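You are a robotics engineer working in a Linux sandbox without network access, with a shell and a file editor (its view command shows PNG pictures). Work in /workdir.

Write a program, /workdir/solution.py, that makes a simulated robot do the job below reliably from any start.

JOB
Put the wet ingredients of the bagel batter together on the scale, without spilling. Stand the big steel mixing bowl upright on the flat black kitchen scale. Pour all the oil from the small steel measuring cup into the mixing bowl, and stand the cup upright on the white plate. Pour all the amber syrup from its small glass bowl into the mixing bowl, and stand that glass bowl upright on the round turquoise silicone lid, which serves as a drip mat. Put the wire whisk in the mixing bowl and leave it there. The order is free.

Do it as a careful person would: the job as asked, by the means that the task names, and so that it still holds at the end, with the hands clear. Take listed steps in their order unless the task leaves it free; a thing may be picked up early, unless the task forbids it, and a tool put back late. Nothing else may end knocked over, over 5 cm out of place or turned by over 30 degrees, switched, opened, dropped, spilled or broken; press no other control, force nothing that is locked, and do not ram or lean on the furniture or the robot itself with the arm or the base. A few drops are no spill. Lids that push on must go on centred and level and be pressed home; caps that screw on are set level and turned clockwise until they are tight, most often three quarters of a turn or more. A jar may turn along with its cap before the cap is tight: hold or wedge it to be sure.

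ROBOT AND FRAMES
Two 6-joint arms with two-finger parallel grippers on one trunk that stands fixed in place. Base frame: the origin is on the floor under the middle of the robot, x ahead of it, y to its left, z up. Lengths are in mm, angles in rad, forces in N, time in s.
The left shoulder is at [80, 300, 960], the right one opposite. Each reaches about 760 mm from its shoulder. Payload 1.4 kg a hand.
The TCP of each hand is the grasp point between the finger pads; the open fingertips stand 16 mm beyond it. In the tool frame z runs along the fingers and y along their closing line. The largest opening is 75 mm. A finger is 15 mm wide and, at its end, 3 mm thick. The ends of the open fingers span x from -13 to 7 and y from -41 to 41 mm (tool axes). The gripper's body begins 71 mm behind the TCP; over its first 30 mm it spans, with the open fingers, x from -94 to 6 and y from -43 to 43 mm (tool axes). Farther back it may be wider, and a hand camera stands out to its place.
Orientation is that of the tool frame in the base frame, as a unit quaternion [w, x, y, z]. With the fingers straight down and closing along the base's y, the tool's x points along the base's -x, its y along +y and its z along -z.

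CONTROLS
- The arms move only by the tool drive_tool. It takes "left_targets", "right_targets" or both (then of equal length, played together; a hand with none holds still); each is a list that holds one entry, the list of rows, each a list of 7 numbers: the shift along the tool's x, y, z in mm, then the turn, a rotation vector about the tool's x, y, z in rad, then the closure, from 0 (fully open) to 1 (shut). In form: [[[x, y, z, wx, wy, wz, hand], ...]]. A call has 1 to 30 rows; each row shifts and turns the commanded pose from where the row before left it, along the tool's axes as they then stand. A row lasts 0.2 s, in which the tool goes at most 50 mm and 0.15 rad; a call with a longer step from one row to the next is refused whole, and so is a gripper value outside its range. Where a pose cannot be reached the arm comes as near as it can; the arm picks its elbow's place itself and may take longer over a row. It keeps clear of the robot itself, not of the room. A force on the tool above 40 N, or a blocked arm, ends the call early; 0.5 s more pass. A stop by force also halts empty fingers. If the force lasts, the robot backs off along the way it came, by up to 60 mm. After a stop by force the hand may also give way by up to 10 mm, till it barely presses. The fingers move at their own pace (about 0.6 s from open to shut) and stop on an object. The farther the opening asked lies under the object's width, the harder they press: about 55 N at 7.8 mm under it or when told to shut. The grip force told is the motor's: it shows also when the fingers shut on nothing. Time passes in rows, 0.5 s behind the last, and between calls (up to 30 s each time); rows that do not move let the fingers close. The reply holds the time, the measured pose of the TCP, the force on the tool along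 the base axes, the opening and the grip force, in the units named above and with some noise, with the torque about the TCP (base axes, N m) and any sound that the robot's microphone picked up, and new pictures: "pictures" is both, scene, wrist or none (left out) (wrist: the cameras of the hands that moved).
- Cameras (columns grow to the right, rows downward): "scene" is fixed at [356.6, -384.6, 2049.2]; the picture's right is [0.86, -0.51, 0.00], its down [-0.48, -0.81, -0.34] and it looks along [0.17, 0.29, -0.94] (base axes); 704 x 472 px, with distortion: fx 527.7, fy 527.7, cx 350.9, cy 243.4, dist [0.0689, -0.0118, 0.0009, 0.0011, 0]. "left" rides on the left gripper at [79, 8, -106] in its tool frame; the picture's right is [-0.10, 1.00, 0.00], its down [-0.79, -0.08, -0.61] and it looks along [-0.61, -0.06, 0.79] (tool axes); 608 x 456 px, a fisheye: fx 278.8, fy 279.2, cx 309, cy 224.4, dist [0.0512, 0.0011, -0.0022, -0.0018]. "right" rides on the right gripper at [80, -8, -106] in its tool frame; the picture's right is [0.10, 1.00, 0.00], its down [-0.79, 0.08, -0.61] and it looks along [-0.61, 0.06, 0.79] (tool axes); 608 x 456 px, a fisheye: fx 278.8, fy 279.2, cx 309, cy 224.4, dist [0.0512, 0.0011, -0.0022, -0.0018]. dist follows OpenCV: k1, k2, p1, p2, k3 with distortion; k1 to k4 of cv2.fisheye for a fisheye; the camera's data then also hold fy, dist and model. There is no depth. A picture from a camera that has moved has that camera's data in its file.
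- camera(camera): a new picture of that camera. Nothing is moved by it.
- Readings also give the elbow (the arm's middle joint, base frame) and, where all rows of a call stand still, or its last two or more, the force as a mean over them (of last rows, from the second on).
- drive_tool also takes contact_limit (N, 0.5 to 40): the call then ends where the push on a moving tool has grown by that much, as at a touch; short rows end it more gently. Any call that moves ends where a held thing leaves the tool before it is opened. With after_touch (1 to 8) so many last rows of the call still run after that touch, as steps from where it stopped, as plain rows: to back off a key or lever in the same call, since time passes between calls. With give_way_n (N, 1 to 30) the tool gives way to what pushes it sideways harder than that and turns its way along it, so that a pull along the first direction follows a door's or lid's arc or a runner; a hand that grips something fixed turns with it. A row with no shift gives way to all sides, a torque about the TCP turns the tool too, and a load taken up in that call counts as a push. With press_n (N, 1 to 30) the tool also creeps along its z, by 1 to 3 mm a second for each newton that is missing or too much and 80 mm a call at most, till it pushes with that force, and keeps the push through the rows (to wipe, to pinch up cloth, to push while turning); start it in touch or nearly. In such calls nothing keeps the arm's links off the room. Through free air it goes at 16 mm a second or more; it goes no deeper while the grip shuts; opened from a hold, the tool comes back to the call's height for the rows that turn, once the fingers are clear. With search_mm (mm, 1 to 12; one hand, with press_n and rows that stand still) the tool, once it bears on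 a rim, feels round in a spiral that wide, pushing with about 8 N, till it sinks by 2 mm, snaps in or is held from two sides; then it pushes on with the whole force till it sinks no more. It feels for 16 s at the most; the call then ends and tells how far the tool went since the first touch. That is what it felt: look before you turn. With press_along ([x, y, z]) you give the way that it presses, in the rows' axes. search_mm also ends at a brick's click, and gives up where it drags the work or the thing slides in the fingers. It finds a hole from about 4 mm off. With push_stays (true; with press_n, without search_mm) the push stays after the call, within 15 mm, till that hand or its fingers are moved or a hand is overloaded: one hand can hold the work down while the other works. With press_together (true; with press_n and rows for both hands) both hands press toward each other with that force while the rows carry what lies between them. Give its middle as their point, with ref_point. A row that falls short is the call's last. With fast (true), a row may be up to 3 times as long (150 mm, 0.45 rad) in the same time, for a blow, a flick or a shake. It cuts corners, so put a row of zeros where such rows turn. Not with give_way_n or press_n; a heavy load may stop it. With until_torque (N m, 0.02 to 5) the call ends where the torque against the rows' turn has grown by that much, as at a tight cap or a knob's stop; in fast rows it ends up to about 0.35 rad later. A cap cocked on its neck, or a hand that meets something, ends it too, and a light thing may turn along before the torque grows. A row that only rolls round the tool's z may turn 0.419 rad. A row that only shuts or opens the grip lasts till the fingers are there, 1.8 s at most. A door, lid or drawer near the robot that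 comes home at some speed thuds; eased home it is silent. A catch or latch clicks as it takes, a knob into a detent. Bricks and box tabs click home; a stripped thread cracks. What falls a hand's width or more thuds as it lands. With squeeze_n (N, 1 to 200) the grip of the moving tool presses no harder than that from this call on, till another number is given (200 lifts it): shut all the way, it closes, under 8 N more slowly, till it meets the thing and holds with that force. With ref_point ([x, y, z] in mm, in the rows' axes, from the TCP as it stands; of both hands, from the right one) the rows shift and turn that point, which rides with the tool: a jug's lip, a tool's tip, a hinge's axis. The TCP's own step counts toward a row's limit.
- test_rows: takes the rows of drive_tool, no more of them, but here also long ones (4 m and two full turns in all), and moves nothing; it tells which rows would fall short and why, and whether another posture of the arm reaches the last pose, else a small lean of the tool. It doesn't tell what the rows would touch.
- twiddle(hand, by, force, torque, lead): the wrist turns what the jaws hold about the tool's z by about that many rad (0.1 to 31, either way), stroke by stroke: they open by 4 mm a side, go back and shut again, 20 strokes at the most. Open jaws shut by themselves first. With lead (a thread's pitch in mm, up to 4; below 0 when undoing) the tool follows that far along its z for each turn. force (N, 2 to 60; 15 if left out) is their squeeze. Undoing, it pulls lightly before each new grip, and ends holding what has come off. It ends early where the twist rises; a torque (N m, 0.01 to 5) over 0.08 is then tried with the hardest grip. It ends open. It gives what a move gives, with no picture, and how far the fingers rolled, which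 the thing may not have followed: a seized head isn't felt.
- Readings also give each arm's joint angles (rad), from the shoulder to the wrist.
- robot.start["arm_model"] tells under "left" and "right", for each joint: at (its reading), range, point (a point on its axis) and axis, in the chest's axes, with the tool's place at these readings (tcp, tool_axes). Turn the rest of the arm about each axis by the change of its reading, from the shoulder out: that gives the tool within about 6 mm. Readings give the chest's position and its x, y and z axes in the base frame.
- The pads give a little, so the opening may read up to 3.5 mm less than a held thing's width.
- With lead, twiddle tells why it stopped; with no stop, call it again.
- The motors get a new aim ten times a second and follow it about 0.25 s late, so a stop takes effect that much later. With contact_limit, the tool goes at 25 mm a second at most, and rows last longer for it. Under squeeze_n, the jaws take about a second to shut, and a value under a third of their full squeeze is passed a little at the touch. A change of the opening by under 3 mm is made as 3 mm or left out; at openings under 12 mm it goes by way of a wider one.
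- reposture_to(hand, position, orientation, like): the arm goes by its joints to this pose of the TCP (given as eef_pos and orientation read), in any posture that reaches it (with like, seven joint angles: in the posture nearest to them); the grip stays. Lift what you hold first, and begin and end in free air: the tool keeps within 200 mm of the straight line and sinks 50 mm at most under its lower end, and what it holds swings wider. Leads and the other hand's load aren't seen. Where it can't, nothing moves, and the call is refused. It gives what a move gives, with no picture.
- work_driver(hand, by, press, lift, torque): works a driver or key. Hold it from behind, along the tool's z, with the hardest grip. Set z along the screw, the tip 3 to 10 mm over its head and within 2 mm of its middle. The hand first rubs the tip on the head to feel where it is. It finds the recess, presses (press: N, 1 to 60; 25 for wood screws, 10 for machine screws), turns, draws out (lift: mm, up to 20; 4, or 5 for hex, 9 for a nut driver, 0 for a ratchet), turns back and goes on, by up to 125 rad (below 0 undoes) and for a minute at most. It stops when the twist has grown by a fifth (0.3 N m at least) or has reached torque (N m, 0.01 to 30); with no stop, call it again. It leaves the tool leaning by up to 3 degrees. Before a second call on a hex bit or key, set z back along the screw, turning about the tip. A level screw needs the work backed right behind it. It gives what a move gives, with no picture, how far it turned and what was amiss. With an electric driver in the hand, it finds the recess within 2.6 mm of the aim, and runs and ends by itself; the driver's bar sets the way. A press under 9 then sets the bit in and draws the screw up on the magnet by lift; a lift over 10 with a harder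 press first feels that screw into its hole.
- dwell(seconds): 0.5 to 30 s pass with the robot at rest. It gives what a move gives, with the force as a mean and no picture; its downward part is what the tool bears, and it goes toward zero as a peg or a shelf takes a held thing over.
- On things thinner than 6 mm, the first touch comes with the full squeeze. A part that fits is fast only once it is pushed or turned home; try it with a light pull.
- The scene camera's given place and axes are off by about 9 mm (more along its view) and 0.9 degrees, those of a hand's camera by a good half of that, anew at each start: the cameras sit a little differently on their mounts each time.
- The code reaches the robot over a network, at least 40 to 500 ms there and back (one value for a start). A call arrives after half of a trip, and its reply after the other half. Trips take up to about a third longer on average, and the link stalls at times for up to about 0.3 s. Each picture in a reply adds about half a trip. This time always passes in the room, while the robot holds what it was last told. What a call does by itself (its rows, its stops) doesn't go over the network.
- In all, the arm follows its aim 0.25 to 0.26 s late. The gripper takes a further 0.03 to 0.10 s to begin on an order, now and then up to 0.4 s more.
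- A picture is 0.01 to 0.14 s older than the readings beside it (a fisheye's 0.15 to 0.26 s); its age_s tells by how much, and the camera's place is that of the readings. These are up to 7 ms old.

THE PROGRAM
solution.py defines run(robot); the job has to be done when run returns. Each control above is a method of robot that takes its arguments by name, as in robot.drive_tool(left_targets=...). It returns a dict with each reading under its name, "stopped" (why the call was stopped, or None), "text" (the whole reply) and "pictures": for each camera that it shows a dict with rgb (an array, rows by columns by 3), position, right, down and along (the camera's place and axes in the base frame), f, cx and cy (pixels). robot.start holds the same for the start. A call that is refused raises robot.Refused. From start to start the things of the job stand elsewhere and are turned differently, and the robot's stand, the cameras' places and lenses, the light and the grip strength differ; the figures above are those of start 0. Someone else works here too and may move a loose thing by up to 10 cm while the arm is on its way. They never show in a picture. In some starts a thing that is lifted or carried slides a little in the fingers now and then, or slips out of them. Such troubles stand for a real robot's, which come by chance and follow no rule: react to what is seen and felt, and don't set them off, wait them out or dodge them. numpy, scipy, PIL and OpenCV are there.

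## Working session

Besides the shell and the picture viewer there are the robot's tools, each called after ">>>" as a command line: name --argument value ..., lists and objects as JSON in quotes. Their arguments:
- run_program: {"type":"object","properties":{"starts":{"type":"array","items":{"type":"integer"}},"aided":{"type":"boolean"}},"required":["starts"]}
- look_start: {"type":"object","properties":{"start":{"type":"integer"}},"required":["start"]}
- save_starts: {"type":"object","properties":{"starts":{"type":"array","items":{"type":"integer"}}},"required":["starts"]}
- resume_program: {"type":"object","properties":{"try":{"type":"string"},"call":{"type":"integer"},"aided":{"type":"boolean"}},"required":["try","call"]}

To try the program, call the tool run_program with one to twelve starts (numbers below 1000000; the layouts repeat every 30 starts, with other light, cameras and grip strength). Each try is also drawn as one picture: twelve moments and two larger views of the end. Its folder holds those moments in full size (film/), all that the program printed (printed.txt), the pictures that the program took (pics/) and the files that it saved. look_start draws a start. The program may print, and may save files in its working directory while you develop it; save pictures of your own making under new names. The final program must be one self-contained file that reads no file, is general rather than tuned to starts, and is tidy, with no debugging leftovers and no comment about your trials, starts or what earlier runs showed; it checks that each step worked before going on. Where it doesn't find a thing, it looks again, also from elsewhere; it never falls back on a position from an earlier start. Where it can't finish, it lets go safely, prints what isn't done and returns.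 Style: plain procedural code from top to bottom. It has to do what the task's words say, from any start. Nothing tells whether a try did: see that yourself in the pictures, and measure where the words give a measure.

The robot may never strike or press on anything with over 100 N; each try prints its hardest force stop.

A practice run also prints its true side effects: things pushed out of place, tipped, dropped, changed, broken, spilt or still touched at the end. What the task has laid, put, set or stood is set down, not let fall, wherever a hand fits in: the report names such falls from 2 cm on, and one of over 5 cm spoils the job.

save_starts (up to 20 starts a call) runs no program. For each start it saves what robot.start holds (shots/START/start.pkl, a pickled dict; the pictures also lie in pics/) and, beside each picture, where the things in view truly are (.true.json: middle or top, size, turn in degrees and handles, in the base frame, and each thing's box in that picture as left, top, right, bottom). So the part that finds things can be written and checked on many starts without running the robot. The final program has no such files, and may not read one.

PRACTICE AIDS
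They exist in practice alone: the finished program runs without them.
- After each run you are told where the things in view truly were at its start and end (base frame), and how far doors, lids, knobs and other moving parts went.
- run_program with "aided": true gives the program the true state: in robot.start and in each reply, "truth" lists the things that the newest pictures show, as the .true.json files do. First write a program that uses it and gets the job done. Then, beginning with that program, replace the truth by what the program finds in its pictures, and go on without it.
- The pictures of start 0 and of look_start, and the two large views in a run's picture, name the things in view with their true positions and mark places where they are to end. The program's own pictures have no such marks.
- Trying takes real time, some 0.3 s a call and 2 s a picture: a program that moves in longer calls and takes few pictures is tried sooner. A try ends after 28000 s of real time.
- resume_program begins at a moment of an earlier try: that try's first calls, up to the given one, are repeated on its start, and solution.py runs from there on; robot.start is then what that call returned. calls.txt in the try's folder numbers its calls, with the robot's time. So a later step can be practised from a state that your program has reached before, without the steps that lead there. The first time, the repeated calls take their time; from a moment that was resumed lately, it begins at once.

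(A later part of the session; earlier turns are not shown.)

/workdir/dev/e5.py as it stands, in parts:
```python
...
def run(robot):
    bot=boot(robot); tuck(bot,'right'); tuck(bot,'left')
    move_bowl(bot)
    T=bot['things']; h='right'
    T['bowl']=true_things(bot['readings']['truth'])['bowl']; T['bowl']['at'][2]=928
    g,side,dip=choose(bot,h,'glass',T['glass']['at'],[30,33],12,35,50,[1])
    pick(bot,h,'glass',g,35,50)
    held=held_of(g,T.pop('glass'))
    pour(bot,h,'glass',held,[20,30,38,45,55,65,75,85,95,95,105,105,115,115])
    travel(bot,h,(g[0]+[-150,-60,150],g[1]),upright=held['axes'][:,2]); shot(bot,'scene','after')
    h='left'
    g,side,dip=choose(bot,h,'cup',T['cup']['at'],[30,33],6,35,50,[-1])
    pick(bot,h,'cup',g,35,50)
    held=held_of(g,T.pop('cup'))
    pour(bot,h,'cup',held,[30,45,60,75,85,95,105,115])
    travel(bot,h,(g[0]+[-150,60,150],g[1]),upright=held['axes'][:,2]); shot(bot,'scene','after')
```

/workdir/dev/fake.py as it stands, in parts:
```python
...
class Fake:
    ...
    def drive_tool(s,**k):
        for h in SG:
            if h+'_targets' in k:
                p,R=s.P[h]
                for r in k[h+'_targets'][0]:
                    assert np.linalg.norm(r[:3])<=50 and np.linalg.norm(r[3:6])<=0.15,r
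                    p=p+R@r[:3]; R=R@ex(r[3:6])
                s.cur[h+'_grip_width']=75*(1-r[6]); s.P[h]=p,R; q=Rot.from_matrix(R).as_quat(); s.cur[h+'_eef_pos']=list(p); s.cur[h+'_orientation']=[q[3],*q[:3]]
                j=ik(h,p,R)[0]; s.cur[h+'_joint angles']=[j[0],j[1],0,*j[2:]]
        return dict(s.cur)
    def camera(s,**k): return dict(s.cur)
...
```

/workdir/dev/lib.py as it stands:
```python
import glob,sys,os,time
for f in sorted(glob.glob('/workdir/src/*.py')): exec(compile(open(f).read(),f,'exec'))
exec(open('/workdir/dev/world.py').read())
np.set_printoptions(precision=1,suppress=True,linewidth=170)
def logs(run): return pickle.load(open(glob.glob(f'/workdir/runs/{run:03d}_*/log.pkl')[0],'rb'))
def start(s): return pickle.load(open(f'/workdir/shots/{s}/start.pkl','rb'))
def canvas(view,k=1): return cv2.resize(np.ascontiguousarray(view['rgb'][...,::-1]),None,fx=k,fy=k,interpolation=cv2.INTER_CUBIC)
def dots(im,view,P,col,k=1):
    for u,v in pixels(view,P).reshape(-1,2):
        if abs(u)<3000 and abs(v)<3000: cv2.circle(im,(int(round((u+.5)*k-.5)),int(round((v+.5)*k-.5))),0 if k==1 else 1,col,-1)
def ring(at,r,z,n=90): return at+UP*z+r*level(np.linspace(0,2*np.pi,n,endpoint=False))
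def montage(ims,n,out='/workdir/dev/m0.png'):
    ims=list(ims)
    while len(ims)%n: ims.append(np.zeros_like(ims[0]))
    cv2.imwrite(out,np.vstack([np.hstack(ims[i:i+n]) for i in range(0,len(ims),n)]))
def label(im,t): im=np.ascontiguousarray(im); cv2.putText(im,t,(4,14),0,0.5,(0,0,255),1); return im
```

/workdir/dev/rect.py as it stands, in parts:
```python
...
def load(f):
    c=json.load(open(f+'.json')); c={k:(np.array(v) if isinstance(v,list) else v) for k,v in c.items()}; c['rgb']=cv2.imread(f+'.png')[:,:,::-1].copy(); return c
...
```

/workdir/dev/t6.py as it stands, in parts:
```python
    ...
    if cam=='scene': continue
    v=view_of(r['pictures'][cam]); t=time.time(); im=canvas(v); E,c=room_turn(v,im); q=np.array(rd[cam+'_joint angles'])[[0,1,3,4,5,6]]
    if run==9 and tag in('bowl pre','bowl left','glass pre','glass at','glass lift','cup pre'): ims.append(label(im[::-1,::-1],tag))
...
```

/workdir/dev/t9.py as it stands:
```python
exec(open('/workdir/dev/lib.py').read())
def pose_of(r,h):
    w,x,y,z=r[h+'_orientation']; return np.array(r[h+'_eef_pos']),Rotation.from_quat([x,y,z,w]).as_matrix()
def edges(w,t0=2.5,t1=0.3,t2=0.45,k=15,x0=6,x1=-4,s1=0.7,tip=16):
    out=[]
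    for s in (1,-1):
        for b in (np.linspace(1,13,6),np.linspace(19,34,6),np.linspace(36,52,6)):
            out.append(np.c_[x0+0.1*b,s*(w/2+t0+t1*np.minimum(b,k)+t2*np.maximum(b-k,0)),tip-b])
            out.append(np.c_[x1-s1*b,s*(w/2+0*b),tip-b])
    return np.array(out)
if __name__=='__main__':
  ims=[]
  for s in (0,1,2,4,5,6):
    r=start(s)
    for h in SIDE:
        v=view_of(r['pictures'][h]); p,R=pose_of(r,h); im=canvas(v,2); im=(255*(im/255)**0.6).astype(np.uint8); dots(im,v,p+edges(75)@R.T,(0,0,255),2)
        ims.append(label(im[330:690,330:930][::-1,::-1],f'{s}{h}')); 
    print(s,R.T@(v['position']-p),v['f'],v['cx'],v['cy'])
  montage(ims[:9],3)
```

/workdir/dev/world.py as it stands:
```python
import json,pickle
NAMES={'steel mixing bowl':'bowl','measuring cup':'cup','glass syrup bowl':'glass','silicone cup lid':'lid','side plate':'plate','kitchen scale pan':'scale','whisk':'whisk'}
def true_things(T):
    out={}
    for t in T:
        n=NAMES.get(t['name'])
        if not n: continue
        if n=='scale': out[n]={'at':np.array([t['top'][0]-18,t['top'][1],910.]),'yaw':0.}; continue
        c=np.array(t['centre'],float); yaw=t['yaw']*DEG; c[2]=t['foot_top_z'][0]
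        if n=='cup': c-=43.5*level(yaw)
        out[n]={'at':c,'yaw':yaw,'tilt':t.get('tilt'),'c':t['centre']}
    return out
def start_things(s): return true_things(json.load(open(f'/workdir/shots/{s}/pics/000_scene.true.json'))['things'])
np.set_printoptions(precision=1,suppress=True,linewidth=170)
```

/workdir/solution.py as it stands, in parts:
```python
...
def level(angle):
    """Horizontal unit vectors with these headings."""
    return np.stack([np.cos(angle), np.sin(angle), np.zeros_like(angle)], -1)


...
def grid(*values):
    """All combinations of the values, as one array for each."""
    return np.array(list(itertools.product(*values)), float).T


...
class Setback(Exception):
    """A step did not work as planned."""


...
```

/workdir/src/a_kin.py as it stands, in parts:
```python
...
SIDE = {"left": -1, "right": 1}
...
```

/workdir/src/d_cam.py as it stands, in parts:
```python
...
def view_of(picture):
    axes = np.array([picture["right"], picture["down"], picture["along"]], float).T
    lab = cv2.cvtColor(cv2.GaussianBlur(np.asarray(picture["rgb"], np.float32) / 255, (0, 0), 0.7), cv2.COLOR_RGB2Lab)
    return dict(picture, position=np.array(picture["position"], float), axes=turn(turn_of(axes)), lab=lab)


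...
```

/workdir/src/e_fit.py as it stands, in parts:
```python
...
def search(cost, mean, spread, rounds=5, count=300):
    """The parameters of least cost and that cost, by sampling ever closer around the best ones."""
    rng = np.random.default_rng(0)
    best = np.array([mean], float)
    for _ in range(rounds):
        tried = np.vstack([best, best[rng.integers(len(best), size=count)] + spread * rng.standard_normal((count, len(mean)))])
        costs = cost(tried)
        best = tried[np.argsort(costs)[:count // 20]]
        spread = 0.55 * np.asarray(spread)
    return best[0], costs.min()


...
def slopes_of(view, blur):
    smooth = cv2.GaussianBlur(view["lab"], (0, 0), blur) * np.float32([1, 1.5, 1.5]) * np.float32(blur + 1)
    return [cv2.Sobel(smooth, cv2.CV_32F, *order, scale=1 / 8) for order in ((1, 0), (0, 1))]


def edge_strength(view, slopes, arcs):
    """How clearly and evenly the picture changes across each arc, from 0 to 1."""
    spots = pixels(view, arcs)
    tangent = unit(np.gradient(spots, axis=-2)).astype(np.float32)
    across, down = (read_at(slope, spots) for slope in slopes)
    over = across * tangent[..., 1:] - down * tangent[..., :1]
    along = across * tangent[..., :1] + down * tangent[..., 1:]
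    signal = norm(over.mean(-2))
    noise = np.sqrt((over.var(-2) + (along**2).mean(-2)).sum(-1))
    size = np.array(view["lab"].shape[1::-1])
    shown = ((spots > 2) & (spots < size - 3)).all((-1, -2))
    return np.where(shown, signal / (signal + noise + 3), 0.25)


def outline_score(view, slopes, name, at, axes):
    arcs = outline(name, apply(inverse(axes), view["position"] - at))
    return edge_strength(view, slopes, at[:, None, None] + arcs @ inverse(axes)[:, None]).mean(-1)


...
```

View /workdir/dev/m0.png

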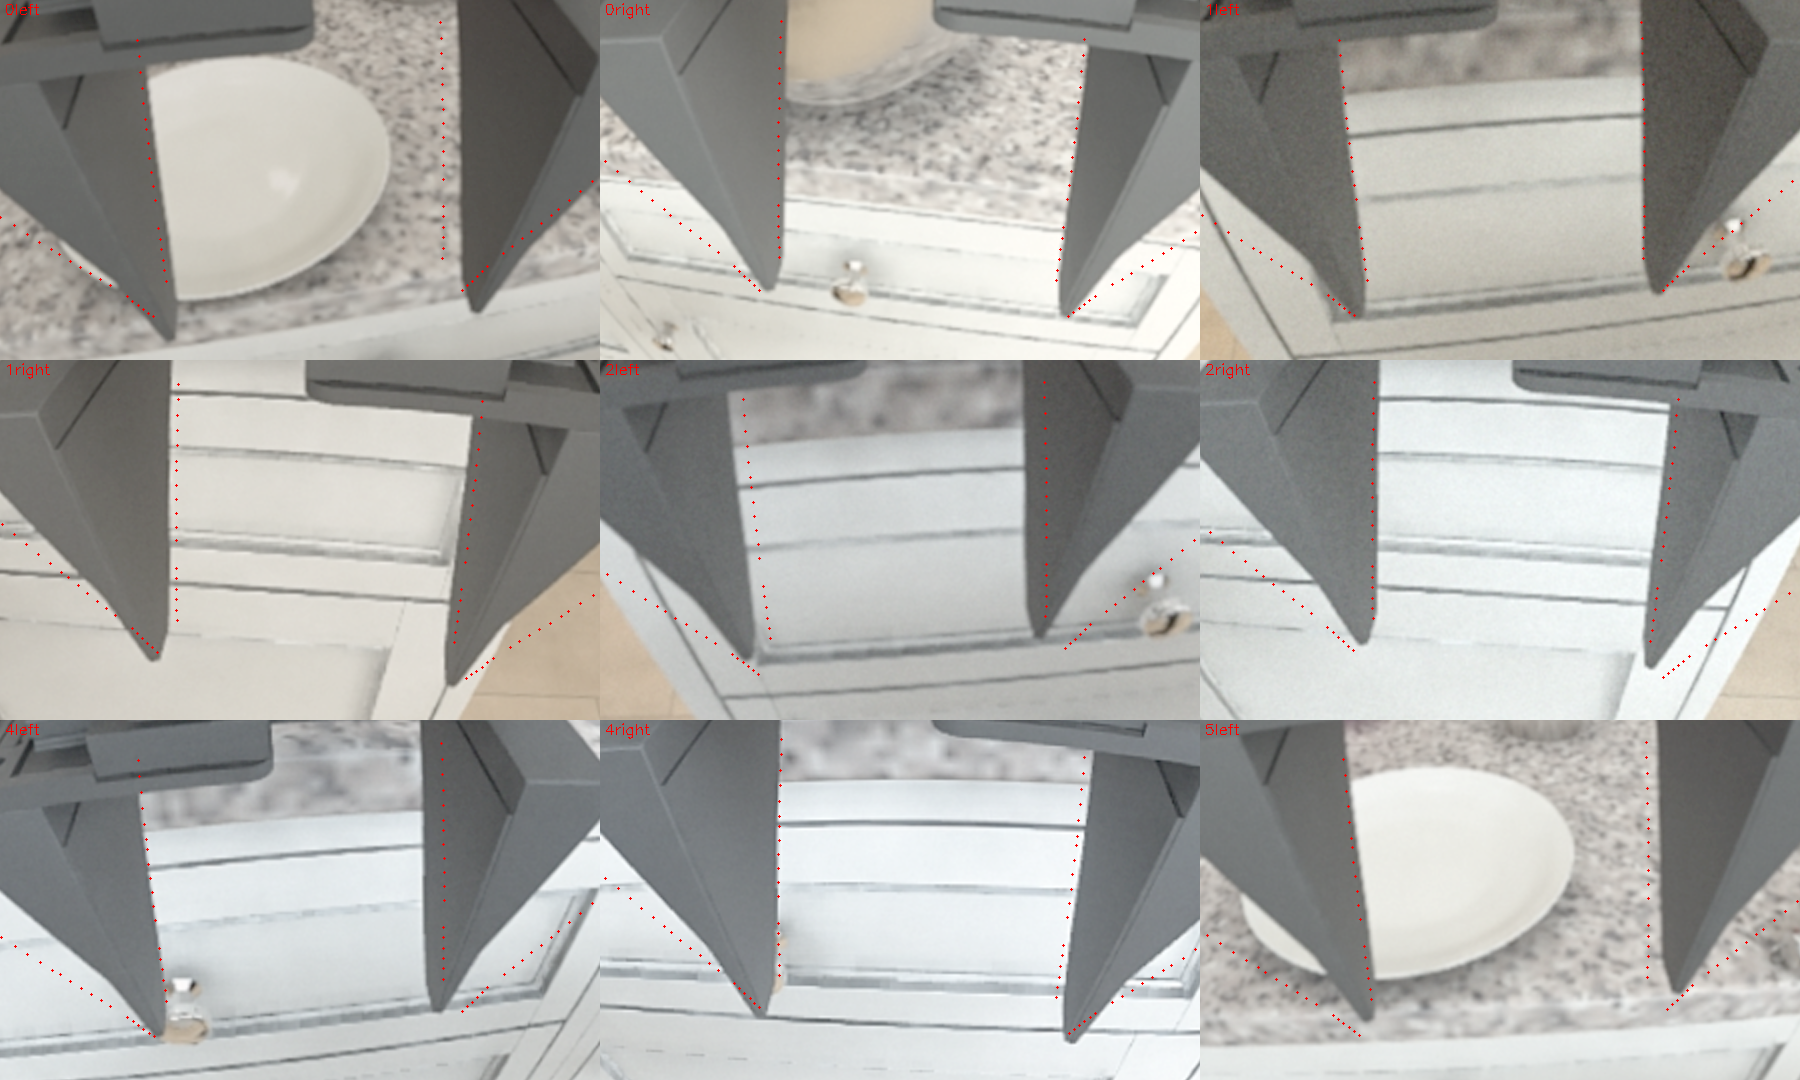

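```bash
cd /workdir; cat > dev/t10.py <<'EOF'
exec(open('/workdir/dev/lib.py').read())
exec(open('/workdir/dev/t9.py').read().split("def edges")[0].split('\n',1)[1])
def edges(g,w=75):
    y0,y1,y2,s1,yin=g; out=[]
    for s in (1,-1):
        for b in (np.linspace(1,11,6),np.linspace(14,28,6),np.linspace(30,44,6)):
            out.append(np.c_[6+0.1*b,s*(w/2+np.interp(b,[0,12,44],[y0,y1,y2])),16-b])
            out.append(np.c_[4-s1*(b+2),s*(w/2+yin+0*b),16-b])
    return np.array(out)
D=[]
for s in range(0,40,2):
    r=start(s)
    for h in SIDE:
        v=view_of(r['pictures'][h]); v['lab']=np.ascontiguousarray(v['lab']); p,R=pose_of(r,h); D.append((s,h,v,p,R,slopes_of(v,1.0)))
g=np.array([1.8,3.8,13.,0.9,0.]); X=np.zeros((len(D),3))
for it in range(4):
    E=edges(g); C=[]
    for i,(s,h,v,p,R,sl) in enumerate(D):
        X[i],c=search(lambda x:-edge_strength(v,sl,p+(E+x[:,None,None])@R.T).mean(-1),X[i],np.full(3,4. if it<2 else 1),5,300); C.append(c)
    def cost(G):
        E=np.array([edges(g) for g in G])
        return -np.mean([edge_strength(v,sl,p+(E+x)@R.T).mean(-1) for x,(s,h,v,p,R,sl) in zip(X,D)],0)
    g,c=search(cost,g,np.array([.4,.6,1.,.1,.3]),4,100)
    print(g.round(2).tolist(),c,'mean',X[::2].mean(0),X[1::2].mean(0),'sd',X.std(0),np.sort(C)[[0,-3,-2,-1]].round(2).tolist())
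ims=[]
for i in np.argsort(C)[[0,20,-4,-3,-2,-1]]:
    s,h,v,p,R,sl=D[i]; im=canvas(v,2); im=(255*(im/255)**0.6).astype(np.uint8); dots(im,v,p+(edges(g)+X[i])@R.T,(0,0,255),2)
    ims.append(label(im[330:690,330:930][::-1,::-1],f'{s}{h} {X[i]}'))
montage(ims,3)
EOF
python3 dev/t10.py
```

```text
[3.46, 4.5, 11.8, 0.77, -0.55] -0.685238 mean [-3.1  0.  -0.6] [-1.  -1.5 -1.7] sd [4.1 3.3 4.9] [-0.6700000166893005, -0.5799999833106995, -0.5600000023841858, -0.4699999988079071]
[3.95, 5.08, 11.23, 0.75, -0.71] -0.73046786 mean [-3.3 -0.   0.2] [-0.9 -1.3 -1.5] sd [4.3 3.3 5.4] [-0.7699999809265137, -0.6800000071525574, -0.6700000166893005, -0.6700000166893005]
[3.95, 5.08, 11.23, 0.75, -0.71] -0.7328893 mean [-3.3  0.   0.3] [-0.9 -1.3 -1.6] sd [4.3 3.2 5.3] [-0.7799999713897705, -0.6899999976158142, -0.6899999976158142, -0.6700000166893005]
[3.95, 5.08, 11.23, 0.75, -0.71] -0.7329501 mean [-3.3  0.   0.3] [-0.9 -1.3 -1.6] sd [4.3 3.2 5.3] [-0.7799999713897705, -0.6899999976158142, -0.6899999976158142, -0.6700000166893005]
```

View /workdir/dev/m0.png

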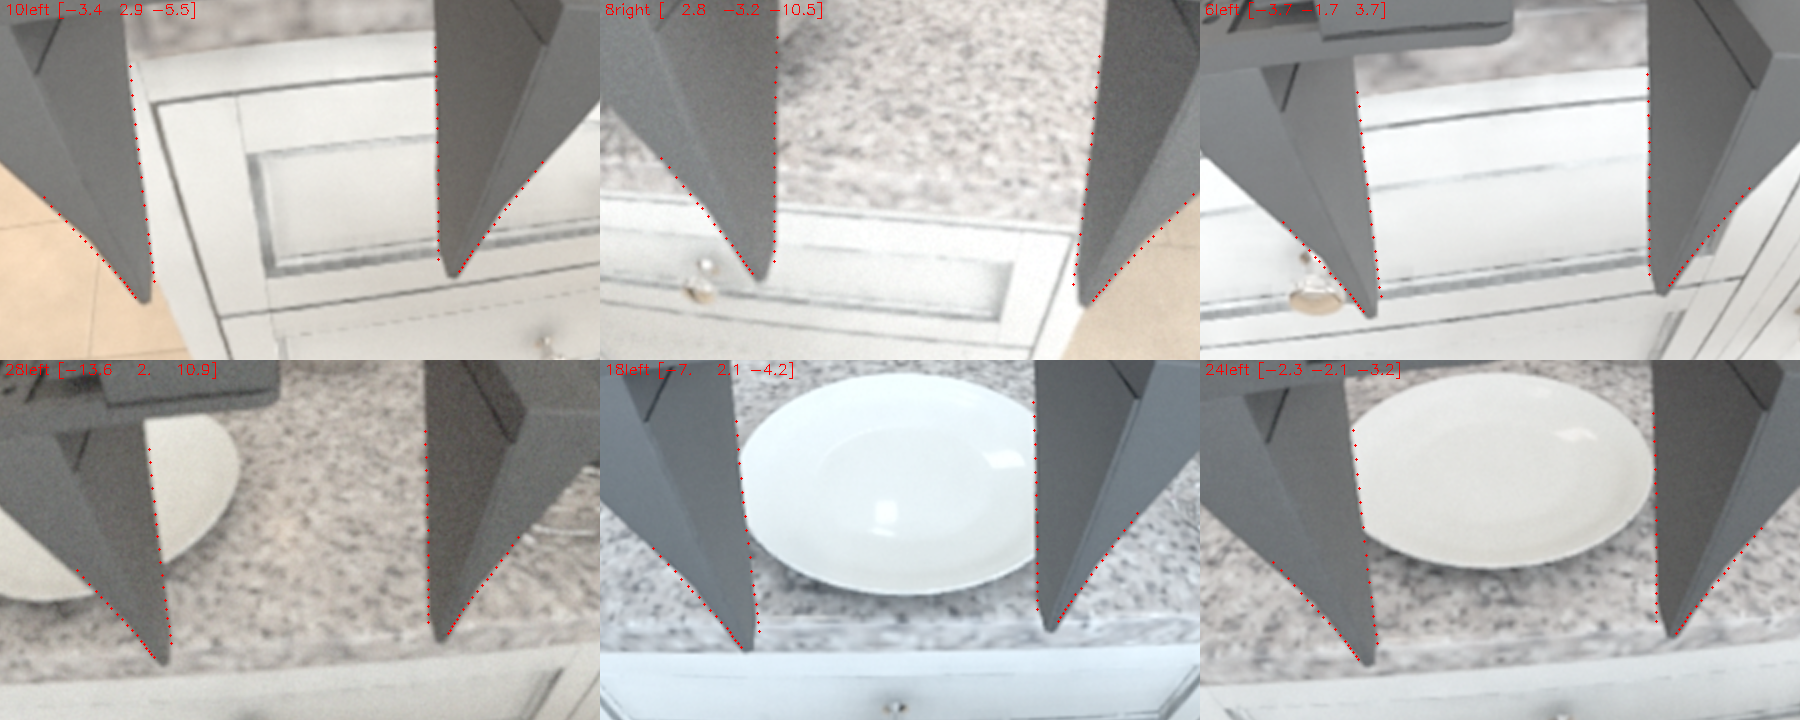

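```bash
cd /workdir; mkdir -p old; cp src/* old/; cat > src/a_kin.py <<'EOF'
"""Stand the mixing bowl on the scale, pour syrup and oil into it and lay the whisk in it.

The scene camera finds the things, and a hand's camera corrects their places before each grip.
Every vessel is pinched by its wall. Lengths are in mm, angles in rad.
"""
import itertools

import cv2
import numpy as np
from scipy.spatial.transform import Rotation

DEG = np.pi / 180
UP = np.array([0.0, 0.0, 1.0])
FLAT = np.array([1.0, 1.0, 0.0])


class Setback(Exception):
    """A step did not work as planned."""


# ---------------------------------------------------------------- small mathematics
# Most functions take whole arrays of vectors, poses or joint angles at once.


def turn(vector):
    """Rotation matrices of rotation vectors."""
    vector = np.array(vector, float)
    return Rotation.from_rotvec(vector.reshape(-1, 3)).as_matrix().reshape(vector.shape + (3,))


def turn_of(matrix):
    """Rotation vectors of rotation matrices."""
    return Rotation.from_matrix(np.array(matrix).reshape(-1, 3, 3)).as_rotvec().reshape(matrix.shape[:-1])


def about(axis, angle):
    return turn(np.multiply.outer(angle, np.eye(3)[axis]))


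def apply(matrix, vector):
    return (matrix @ np.asarray(vector, float)[..., None])[..., 0]


def inverse(matrix):
    return np.swapaxes(matrix, -1, -2)


def norm(vector):
    return np.sqrt(np.einsum("...i,...i", vector, vector))


def unit(vector):
    return vector / (norm(vector)[..., None] + 1e-9)


def level(angle):
    """Horizontal unit vectors with these headings."""
    return np.stack([np.cos(angle), np.sin(angle), np.zeros_like(angle)], -1)


def heading_of(vector):
    return np.arctan2(vector[..., 1], vector[..., 0])


def tilt_of(axes):
    return np.arccos(np.clip(axes[..., 2, 2], -1, 1))


def short_of(value, wanted):
    return np.maximum(wanted - value, 0)


def grid(*values):
    """All combinations of the values, as one array for each."""
    return np.array(list(itertools.product(*values)), float).T


def search(cost, guess, spread, rounds=6, count=240):
    """The parameters of least cost and that cost, by sampling ever closer around the best ones."""
    random = np.random.default_rng(0)
    best, spread = np.array(guess, float, ndmin=2), np.array(spread, float)
    for _ in range(rounds):
        parents = best[random.integers(len(best), size=count)]
        tried = np.vstack([best, parents + spread * random.standard_normal(parents.shape)])
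        costs = cost(tried)
        best, spread = tried[np.argsort(costs)[:count // 20]], 0.6 * spread
    return best[0], costs.min()


# ---------------------------------------------------------------- kinematics
# An arm is a dict. Its "skew" and "sag" tell how the hand truly lies against its readings.

UPPER_ARM, FOREARM, WRIST_LINK = 264.0, 252.25, 74.0
WRIST_TO_TCP = np.array([44.0, 0.0, 166.3])
LINK_TO_TOOL = np.array([[0.0, 0, 1], [0, 1, 0], [-1, 0, 0]])
ELBOW_ZERO = 1.811
JOINT_LOW = np.array([-2.583, -1.536, ELBOW_ZERO - np.pi / 2, -1.536, 0.035, -2.059])
JOINT_HIGH = np.array([3.019, 2.059, 3.054, 1.536, 3.107, 2.059])
JOINT_SPARE = np.array([0.01, 0.01, 0.07, 0.01, 0.01, 0.01])
SHOULDER = np.eye(6)[1]


def arm_chain(arm, q):
    """Shoulder, elbow, forearm's end, wrist, wrist link's axes, TCP and tool axes, as read."""
    side, q = arm["side"], np.moveaxis(q, -1, 0)
    plane = about(2, side * q[0])
    shoulder = arm["base"] + 20 * plane[..., 0]
    elbow = shoulder + UPPER_ARM * (plane @ about(1, q[1] - np.pi / 2))[..., 0]
    end = elbow + FOREARM * (plane @ about(1, q[1] + q[2] - ELBOW_ZERO))[..., 0]
    link = plane @ about(1, q[1] + q[2] + q[3] - np.pi / 2)
    wrist = end + WRIST_LINK * link[..., 0]
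    axes = link @ about(2, side * (np.pi / 2 - q[4])) @ about(0, side * q[5]) @ LINK_TO_TOOL
    return shoulder, elbow, end, wrist, link, wrist + axes @ WRIST_TO_TCP, axes


def tool_pose(arm, q):
    """Where the hand truly is at these joint angles: TCP and tool axes."""
    position, axes = arm_chain(arm, q)[5:]
    return position - arm["sag"] * UP, axes @ arm["skew"]


def solve_arm(arm, position, axes):
    """Joint angles for tool poses, and the slack left to the arm's limits (mm or degrees)."""
    side, axes = arm["side"], axes @ arm["skew"].T
    wrist = position + arm["sag"] * UP - axes @ WRIST_TO_TCP - arm["base"]
    heading = heading_of(wrist)
    m = about(2, -heading) @ axes @ LINK_TO_TOOL.T
    yaw = np.arcsin(np.clip(m[..., 1, 0], -1, 1))
    pitch = np.arctan2(-m[..., 2, 0], m[..., 0, 0])
    roll = np.arctan2(-m[..., 1, 2], m[..., 1, 1])
    out = norm(wrist[..., :2]) - 20 - WRIST_LINK * np.cos(pitch)
    up = wrist[..., 2] + WRIST_LINK * np.sin(pitch)
    span = np.hypot(out, up)
    bend = np.arccos(np.clip((span**2 - UPPER_ARM**2 - FOREARM**2) / (2 * UPPER_ARM * FOREARM), -1, 1))
    upper = np.arctan2(-up, out) - np.arctan2(FOREARM * np.sin(bend), UPPER_ARM + FOREARM * np.cos(bend))
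    q = np.stack([side * heading, upper + np.pi / 2, bend + ELBOW_ZERO - np.pi / 2,
                  pitch - upper - bend + np.pi / 2 - ELBOW_ZERO, np.pi / 2 - side * yaw, side * roll], -1)
    to_limits = np.delete(np.minimum(q - JOINT_LOW, JOINT_HIGH - q), 2, -1).min(-1) / DEG
    return q, np.minimum.reduce([UPPER_ARM + FOREARM - span, span - 170, to_limits, 75 - np.abs(yaw) / DEG])


def raised(arm, q, height):
    """Joint angles with the hand higher by a turn of the shoulder alone, which is the truest move."""
    reach = norm((arm_chain(arm, q)[5] - arm["base"]) * FLAT) - 20
    return q - np.multiply.outer(height / np.maximum(reach, 200), SHOULDER)
EOF
cat > src/b_geo.py <<'EOF'


# ---------------------------------------------------------------- shapes and clearance
# A thing is a pose (at, axes): the middle of its underside, or for the whisk that of its axis.
# x runs toward the cup's handle, the whisk's wires and the scale's far end.

COUNTER, COUNTER_EDGE, BACK_ROW = 910.0, 380.0, 865.0
HEIGHT = {"bowl": 125.0, "cup": 52.0, "glass": 50.0, "lid": 20.0, "plate": 20.0, "scale": 18.0, "whisk": 0.0}
RADIUS = {"bowl": 129.0, "cup": 39.0, "glass": 42.0, "lid": 57.0, "plate": 99.0, "scale": 139.0}
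SEAT = {"scale": np.array([18.0, 0, 18]), "lid": np.array([0.0, 0, 20]), "plate": np.array([0.0, 0, 8])}
PROFILE = {
    "bowl": np.array([[0, 2], [54, 2], [76, 20], [99, 46], [113, 76], [120, 121], [127, 122.0]]),
    "cup": np.array([[0, 2], [34, 2], [35.5, 46], [37, 50.0]]),
    "glass": np.array([[0, 2], [20, 2], [32, 15], [37.5, 30], [39.8, 48.0]]),
}
SCALE_HALF = np.array([110.0, 85.0])
CUP_HANDLE = np.array([[x, 0, 50, 9.0] for x in range(48, 121, 12)])
WHISK_BALLS = np.array([[x, 0, 0, 10.0] for x in range(-134, -13, 15)]
                       + [[5, 0, 0, 9], [25, 0, 0, 13], [52, 0, 0, 20], [85, 0, 0, 26], [117, 0, 0, 27]])
WHISK_HEIGHT, WHISK_SLOPE = 19.3, 3.7 * DEG
SMALL_RING, LARGE_RING = (level(np.arange(0, 360, step) * DEG) for step in (45, 20))


def shell_balls(name):
    """Balls (x, y, z, radius) that cover a thing, in its own frame."""
    if name == "whisk":
        return WHISK_BALLS
    ring = LARGE_RING if name == "bowl" else SMALL_RING
    balls = np.vstack([np.c_[ring * r + UP * z, np.full(len(ring), 2)] for r, z in PROFILE[name][[1, -3, -1]]])
    return np.vstack([balls, CUP_HANDLE]) if name == "cup" else balls


def finger_balls(opening):
    back = np.array([0, 8, 16, 26, 38, 52.0])
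    low, high, thick = 5 + 0.1 * back, -2 - 0.75 * back, np.interp(back, [0, 12, 52], [3, 4.5, 14])
    edges = [np.c_[x, y + 0 * back, 16 - back, 0 * back] for x, y in ((low, 0), (low, thick), (high, 0))]
    one = np.vstack(edges + [[[0, 16, -58, 15], [-30, 10, -58, 15], [-62, 10, -62, 13]]]) + [0, opening / 2, 0, 0]
    return np.vstack([one, one * [1, -1, 1, 1]])


def hand_balls(arm):
    """The gripper's body, the wrist's barrel, the camera's stalk and, last, the camera."""
    body = [[x, y, -80, 18] for x in (-10, -44, -78) for y in (-28, 28)]
    barrel = [[-44, 0, z, 32] for z in (-112, -145, -180)]
    y = -8.0 * arm["side"]
    return np.array(body + barrel + [[10, y, -128, 7], [35, y, -124, 7], [58, y, -120, 7], [86, y, -115, 16]])


def placed(balls, position, axes):
    """Balls of a frame in the base frame: middles (poses x balls x 3) and radii."""
    return position[..., None, :] + balls[:, :3] @ inverse(axes), balls[:, 3]


def link_balls(arm, q):
    shoulder, elbow, end, wrist, link = arm_chain(arm, q)[:5]
    along = unit(end - elbow)
    root = elbow + 14 * along + 58 * np.cross(along, link[..., 1])
    middles = [shoulder + (elbow - shoulder) * t for t in (0.5, 0.75)] + [elbow]
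    middles += [root + (end - root) * t for t in np.linspace(0, 1, 7)] + [wrist + 65 * link[..., 2]]
    return np.stack(middles, -2), np.array([36, 36, 42] + [32] * 6 + [36, 40.0])


def box_distance(outside):
    """Signed distance to a box, from how far a point lies beyond each pair of its sides."""
    return norm(np.maximum(outside, 0)) + np.minimum(outside.max(-1), 0)


def distance_to(name, local):
    """Distance to a thing from points in its own frame."""
    if name == "whisk":
        return (norm(local[..., None, :] - WHISK_BALLS[::2, :3]) - WHISK_BALLS[::2, 3] - 3).min(-1)
    above = np.abs(local[..., 2:] - HEIGHT[name] / 2) - HEIGHT[name] / 2
    radial = norm(local[..., :2])[..., None]
    if name == "scale":
        return box_distance(np.concatenate([np.abs(local[..., :2]) - SCALE_HALF, above], -1))
    if name not in PROFILE:
        return box_distance(np.concatenate([radial - RADIUS[name], above], -1))
    start, step = PROFILE[name][:-1], np.diff(PROFILE[name], axis=0)
    offset = np.concatenate([radial, local[..., 2:]], -1)[..., None, :] - start
    share = np.clip((offset * step).sum(-1) / (step**2).sum(-1), 0, 1)
    distance = norm(offset - share[..., None] * step).min(-1) - 2
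    if name == "cup":
        return np.minimum(distance, box_distance(np.abs(local - [82, 0, 50]) - [45, 10, 2]))
    return distance


def gap(middles, radii, things, counter=True):
    """Least room between the balls and the things, the counter and what stands at its back."""
    room = np.full(middles.shape[:-1], 200.0)
    if counter:
        room = box_distance(np.stack([COUNTER_EDGE - middles[..., 0], middles[..., 2] - COUNTER], -1))
        room = np.minimum(room, box_distance(middles[..., ::2] * [-1, 1] + [BACK_ROW, -COUNTER - 130]))
    for name, (at, axes) in things.items():
        near = norm(middles - at - UP * HEIGHT[name] / 2) - radii < (140 if name == "glass" else 220)
        room[near] = np.minimum(room[near], distance_to(name, (middles[near] - at) @ axes))
    return (room - radii).min(-1)


def without(things, *names):
    return {name: pose for name, pose in things.items() if name not in names}


def room_around(arm, q, things, front=None):
    """Room around the arm and the balls in `front` (tool frame), and between camera and forearm."""
    pose = tool_pose(arm, q)
    links, link_radii = link_balls(arm, q)
    hand, hand_radii = placed(hand_balls(arm), *pose)
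    own = (norm(links[..., :-1, :] - hand[..., -1:, :]) - link_radii[:-1] - hand_radii[-1]).min(-1)
    room = np.minimum.reduce([gap(links, link_radii, things), gap(hand, hand_radii, things), own - 10])
    return room if front is None else np.minimum(room, gap(*placed(front, *pose), things))


def strain(arm, pose, things, front=None, margin=25):
    """Joint angles for tool poses, and a cost for coming near the arm's limits or the things."""
    q, slack = solve_arm(arm, *pose)
    room = room_around(arm, q, things, front)
    return q, 6 * short_of(slack, 1.5) + 0.3 * short_of(slack, 10) + 4 * short_of(room, 6) + 0.5 * short_of(room, margin)


# A hold is the pose of a held thing in the tool frame.


def hold_of(tool, thing):
    return apply(inverse(tool[1]), thing[0] - tool[0]), inverse(tool[1]) @ thing[1]


def thing_pose(hold, tool):
    return tool[0] + apply(tool[1], hold[0]), tool[1] @ hold[1]


def holding_pose(hold, at, axes):
    """Tool poses that bring the held thing to these poses."""
    tool_axes = axes @ inverse(hold[1])
    return at - apply(tool_axes, hold[0]), tool_axes


def front_balls(arm):
    """The fingers and what they hold."""
    if arm["holds"] is None:
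        return finger_balls(arm["opening"])
    return np.vstack([finger_balls(12), np.column_stack(placed(shell_balls(arm["holds"]), *arm["hold"]))])
EOF
cat > src/c_move.py <<'EOF'


# ---------------------------------------------------------------- motion
# bot holds the robot, its last readings, the arms and the things. An arm's "aim" is its command.

FULL_OPENING = 75.0
PARKED = np.array([-0.75, -0.45, 1.45, 1.1, np.pi / 2, 0])
LEVERS = np.array([550, 550, 400, 240, 180, 120.0])


def joints(bot, arm):
    return np.delete(bot["readings"][arm["name"] + "_joint angles"], 2)


def hand_pose(bot, arm):
    return tool_pose(arm, joints(bot, arm))


def grip_width(bot, arm):
    return bot["readings"][arm["name"] + "_grip_width"]


def drive(bot, arm, path, **options):
    """Command these joint angles, one set a row."""
    path = np.clip(path, JOINT_LOW + JOINT_SPARE, JOINT_HIGH - JOINT_SPARE)
    for first in range(0, len(path), 30):
        part = np.vstack([arm["aim"], path[first:first + 30]])
        positions, axes = arm_chain(arm, part)[5:]
        back = inverse(axes[:-1])
        closure = np.full(len(back), 1 - arm["opening"] / FULL_OPENING)
        rows = np.c_[apply(back, np.diff(positions, axis=0)), turn_of(back @ axes[1:]), closure]
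        bot["readings"] = bot["robot"].drive_tool(**{arm["name"] + "_targets": [rows.tolist()]}, **options)
        arm["aim"] = part[-1]
        position, reached = arm_chain(arm, joints(bot, arm))[5:]
        astray = norm(position - positions[-1]) > 70 or norm(turn_of(reached.T @ axes[-1])) > 20 * DEG
        if bot["readings"]["stopped"] or astray:
            arm["aim"] = joints(bot, arm)
            raise Setback(f"the {arm['name']} arm did not get through ({bot['readings']['stopped']})")


def follow(bot, arm, stops, speed=1.0):
    """Run through these joint angles, starting and ending softly; speed 1 peaks at 200 mm/s."""
    stops = np.vstack([arm["aim"], stops])
    fine = np.vstack([stops[:1]] + [np.linspace(a, b, 20)[1:] for a, b in zip(stops, stops[1:])])
    positions, axes = arm_chain(arm, fine)[5:]
    steps = np.maximum(norm(np.diff(positions, axis=0)) / 40, norm(turn_of(inverse(axes[:-1]) @ axes[1:])) / 0.12)
    length = np.r_[0, np.cumsum(steps + 1e-6)] / speed
    count = int(length[-1] + min(length[-1], 3)) + 1
    pace = np.minimum(np.minimum(np.arange(1, count + 1), np.arange(count, 0, -1)), 4)
    marks = np.r_[np.cumsum(pace) / pace.sum(), 1] * length[-1]
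    drive(bot, arm, np.stack([np.interp(marks, length, joint) for joint in fine.T], -1))


def set_opening(bot, arm, opening, rows=4, **options):
    arm["opening"] = opening
    drive(bot, arm, np.tile(arm["aim"], (rows, 1)), **options)


def settle(bot, arm, goal, within=2.0, tries=9):
    """Move the command on, past the joints' friction, until the soft arm reads the goal."""
    wanted, before = tool_pose(arm, goal), None
    for _ in range(tries):
        now = joints(bot, arm)
        position, axes = tool_pose(arm, now)
        if norm(position - wanted[0]) < within and norm(turn_of(axes.T @ wanted[1])) < 1.5 * DEG:
            return
        step = goal - now
        if before is not None:
            stuck = (np.abs(now - before) < 0.3 * np.abs(step)) & (np.abs(step) * LEVERS > 1)
            step += stuck * np.sign(step) * 2 / LEVERS
        before = now
        follow(bot, arm, goal + np.clip(arm["aim"] + step - goal, -0.1, 0.1), 0.4)


def lower(bot, arm, height, push=12):
    """Turn the shoulder until the TCP is down at this height, or bears on something."""
    sinking, stalled = False, 0
    for _ in range(24):
        before = hand_pose(bot, arm)[0][2]
        if before < height + 1 or stalled > (push if sinking else push + 30):
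            return
        step = min(max(before - height - 8, 4), 25, before - height + 1)
        follow(bot, arm, raised(arm, arm["aim"], -step), 0.3)
        sunk = before - hand_pose(bot, arm)[0][2]
        sinking = sinking or sunk > 0.6 * step
        stalled = 0 if sunk > 0.6 * step else stalled + step - sunk


def via_points(arm, q):
    """Joint angles above, beside and behind a posture, with the hand as level as it is there."""
    position, axes = tool_pose(arm, q)
    up, back, aside = grid([25, 55, 100, 160, 230], [0, 50, 120, 220], [-0.15, 0, 0.15])
    inward = unit((arm["base"] - position) * FLAT)
    points, slack = solve_arm(arm, position + np.outer(up, UP) + np.outer(back, inward), axes)
    points[:, 0] += aside
    return np.vstack([points[slack > 2], raised(arm, q, np.array([30, 60, 120, 200])), np.r_[q[0], PARKED[1:]]])


def find_route(bot, arm, start, goal, margin=28):
    """Stops on a short way to the goal that keeps the margin, or as much room as its two ends have."""
    front, things, ends = front_balls(arm), bot["things"], np.array([start, goal])
    end_places, end_axes = tool_pose(arm, ends)
    end_room = room_around(arm, ends, things, front)

    def legs(a, b):
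        q = np.linspace(*np.broadcast_arrays(a, b), 14, axis=-2)
        positions, axes = tool_pose(arm, q)
        room = room_around(arm, q, things, front)
        wanted = np.minimum(margin, (end_room + 0.25 * norm(positions[..., None, :] - end_places)).min(-1))
        lack = short_of(room, wanted - 2) + 10 * short_of(room, np.minimum(wanted - 4, 6))
        if arm["holds"] in ("cup", "glass"):
            lack += 10 * short_of(max(tilt_of(end_axes @ arm["hold"][1]).max() + DEG, 14 * DEG), tilt_of(axes @ arm["hold"][1])) / DEG
        return norm((b - a) * LEVERS) + 40 * lack.max(-1), lack.max(-1)

    if legs(start, goal)[1] == 0:
        return [goal]
    leaving, arriving = (np.vstack([q, via_points(arm, q)]) for q in ends)
    (out_cost, out_lack), (in_cost, in_lack) = legs(start, leaving), legs(arriving, goal)
    least = out_cost[:, None] + in_cost + norm((leaving[:, None] - arriving) * LEVERS)
    order = np.argsort(least, axis=None)
    best = (np.inf,)
    for batch in np.array_split(order[:900], 12):
        i, j = np.unravel_index(batch, least.shape)
        if least[i[0], j[0]] > best[0]:
            break
        cost, lack = legs(leaving[i], arriving[j])
        cost, lack = cost + out_cost[i] + in_cost[j], np.maximum.reduce([lack, out_lack[i], in_lack[j]])
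        k = cost.argmin()
        best = min(best, (cost[k], lack[k], i[k], j[k]))
    if best[1] > 45:
        raise Setback(f"no free way for the {arm['name']} arm")
    return [leaving[best[2]], arriving[best[3]], goal]


def travel(bot, arm, goal):
    follow(bot, arm, find_route(bot, arm, joints(bot, arm), goal), 0.5 if arm["holds"] else 1.0)


def park(bot, arm):
    """Take the arm up and aside, and set its command anew."""
    travel(bot, arm, PARKED)
    position, axes = arm_chain(arm, PARKED)[5:]
    x, y, z, w = Rotation.from_matrix(axes).as_quat()
    bot["readings"] = bot["robot"].reposture_to(hand=arm["name"], position=position.tolist(), orientation=[w, x, y, z],
                                                like=np.insert(PARKED, 2, 0).tolist())
EOF
cat > src/d_cam.py <<'EOF'


# ---------------------------------------------------------------- pictures and outlines
# A view is a picture's dict with "axes" (right, down and along as columns) and "lab" added.

RIM = {"bowl": (124.0, 124.0, 5.0, 1.5), "cup": (37.2, 50.6, 1.8, 1.4), "glass": (40.0, 48.0, 2.0, 2.0),
       "lid": (53.0, 16.0, 4.0, 4.0), "plate": (97.0, 18.0, 2.5, 2.0)}  # radius, height, half width, half depth
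FLANK = {"bowl": np.array([[76, 19], [100, 45], [114, 75], [120.5, 110]]),
         "cup": np.array([[35.0, 4], [36.2, 46]]),
         "glass": np.array([[23, 2], [31, 10], [36, 19], [39, 29], [40.5, 43]])}
ARC = 6


def view_of(picture):
    axes = np.array([picture["right"], picture["down"], picture["along"]], float).T
    lab = cv2.cvtColor(cv2.GaussianBlur(np.asarray(picture["rgb"], np.float32) / 255, (0, 0), 0.6), cv2.COLOR_RGB2Lab)
    return dict(picture, position=np.array(picture["position"], float), axes=turn(turn_of(axes)), lab=lab)


def scene_view(bot):
    view = view_of(bot["robot"].camera(camera="scene")["pictures"]["scene"])
    view["position"] += bot["scene shift"]
    return view


def hand_view(bot, arm):
    """A new picture of a hand's camera at rest, placed where that camera truly is."""
    set_opening(bot, arm, arm["opening"], 1, pictures="wrist")
    view = view_of(bot["readings"]["pictures"][arm["name"]])
    at, axes = hold_of(arm_chain(arm, joints(bot, arm))[5:], (view["position"], view["axes"]))
    view["position"], view["axes"] = thing_pose((at + arm["mount"], axes), hand_pose(bot, arm))
    return view


def pixels(view, points):
    """Where points of the base frame show in the picture."""
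    x, y, z = np.moveaxis((points - view["position"]) @ view["axes"], -1, 0)
    k = view["dist"]
    if view["model"] == "fisheye":
        radial = np.hypot(x, y) + 1e-9
        angle = np.arctan2(radial, z)
        scale = angle * np.polyval([*k[3::-1], 1], angle**2) / radial
        u, v = x * scale, y * scale
    else:
        x, y = x / z, y / z
        square = x * x + y * y
        scale = np.polyval([k[4], k[1], k[0], 1], np.minimum(square, 2)) + 2 * (k[2] * y + k[3] * x)
        u, v = x * scale + k[3] * square, y * scale + k[2] * square
    return np.stack([view["cx"] + view["f"] * u, view["cy"] + view["fy"] * v], -1)


def read_at(image, spots):
    """The image's values at pixel places; zero outside of it."""
    flat = spots.reshape(-1, 2).astype(np.float32)
    padded = np.pad(flat, ((0, -len(flat) % 512), (0, 0))).reshape(-1, 512, 2)
    values = cv2.remap(image, padded, None, cv2.INTER_LINEAR)
    return values.reshape((-1,) + image.shape[2:])[:len(flat)].reshape(spots.shape[:-1] + image.shape[2:])


def straight_arcs(corners, pieces):
    """Arcs along the line between two corners (... x 2 x 3)."""
    share = np.linspace(0, 1, pieces * ARC).reshape(pieces, ARC, 1)
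    return corners[..., None, :1, :] * (1 - share) + corners[..., None, 1:, :] * share


def outline(name, eye):
    """Arcs of a thing's outline in its own frame, for each eye (eyes x arcs x points x 3)."""
    if name == "scale":
        sides = np.array([[[-98, 84, 16], [98, 84, 16]], [[109, -73, 16], [109, 73, 16.0]]])
        return straight_arcs(np.vstack([sides, sides * [-1, -1, 1]]), 3).reshape(1, -1, ARC, 3)
    if name == "whisk":
        aside = 9.5 * unit(np.cross([1.0, 0, 0], eye))[:, None]
        ends = np.array([[-141, 0, 0], [-18, 0, 0.0]])
        return np.concatenate([straight_arcs(ends + side * aside, 5) for side in (1, -1)]
                              + [straight_arcs(ends[:1] - [3, 0, 0] + [[0.7], [-0.7]] * aside, 1)], 1)
    radius, height, width, depth = RIM[name]
    facing = heading_of(eye)[:, None, None]
    outward = level(facing + np.linspace(0, 2 * np.pi, 12 * ARC, endpoint=False).reshape(12, ARC))
    rim = radius * outward + height * UP
    sight = rim - eye[:, None, None]
    aside = unit(np.cross(np.cross(UP, outward), sight))
    aside *= np.maximum(norm(aside * [width, width, depth]), norm(sight) / 480)[..., None]
    arcs = [rim - aside] + ([rim + aside] if name in FLANK else [])
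    if name in FLANK and (eye[:, 2] < 600).all():
        z = np.linspace(FLANK[name][0, 1], FLANK[name][-1, 1], 2 * ARC)
        r = np.interp(z, FLANK[name][:, 1], FLANK[name][:, 0])
        graze = np.arccos(np.clip((r - np.gradient(r, z) * (z - eye[:, 2:])) / norm(eye[:, :2])[:, None], -1, 1))
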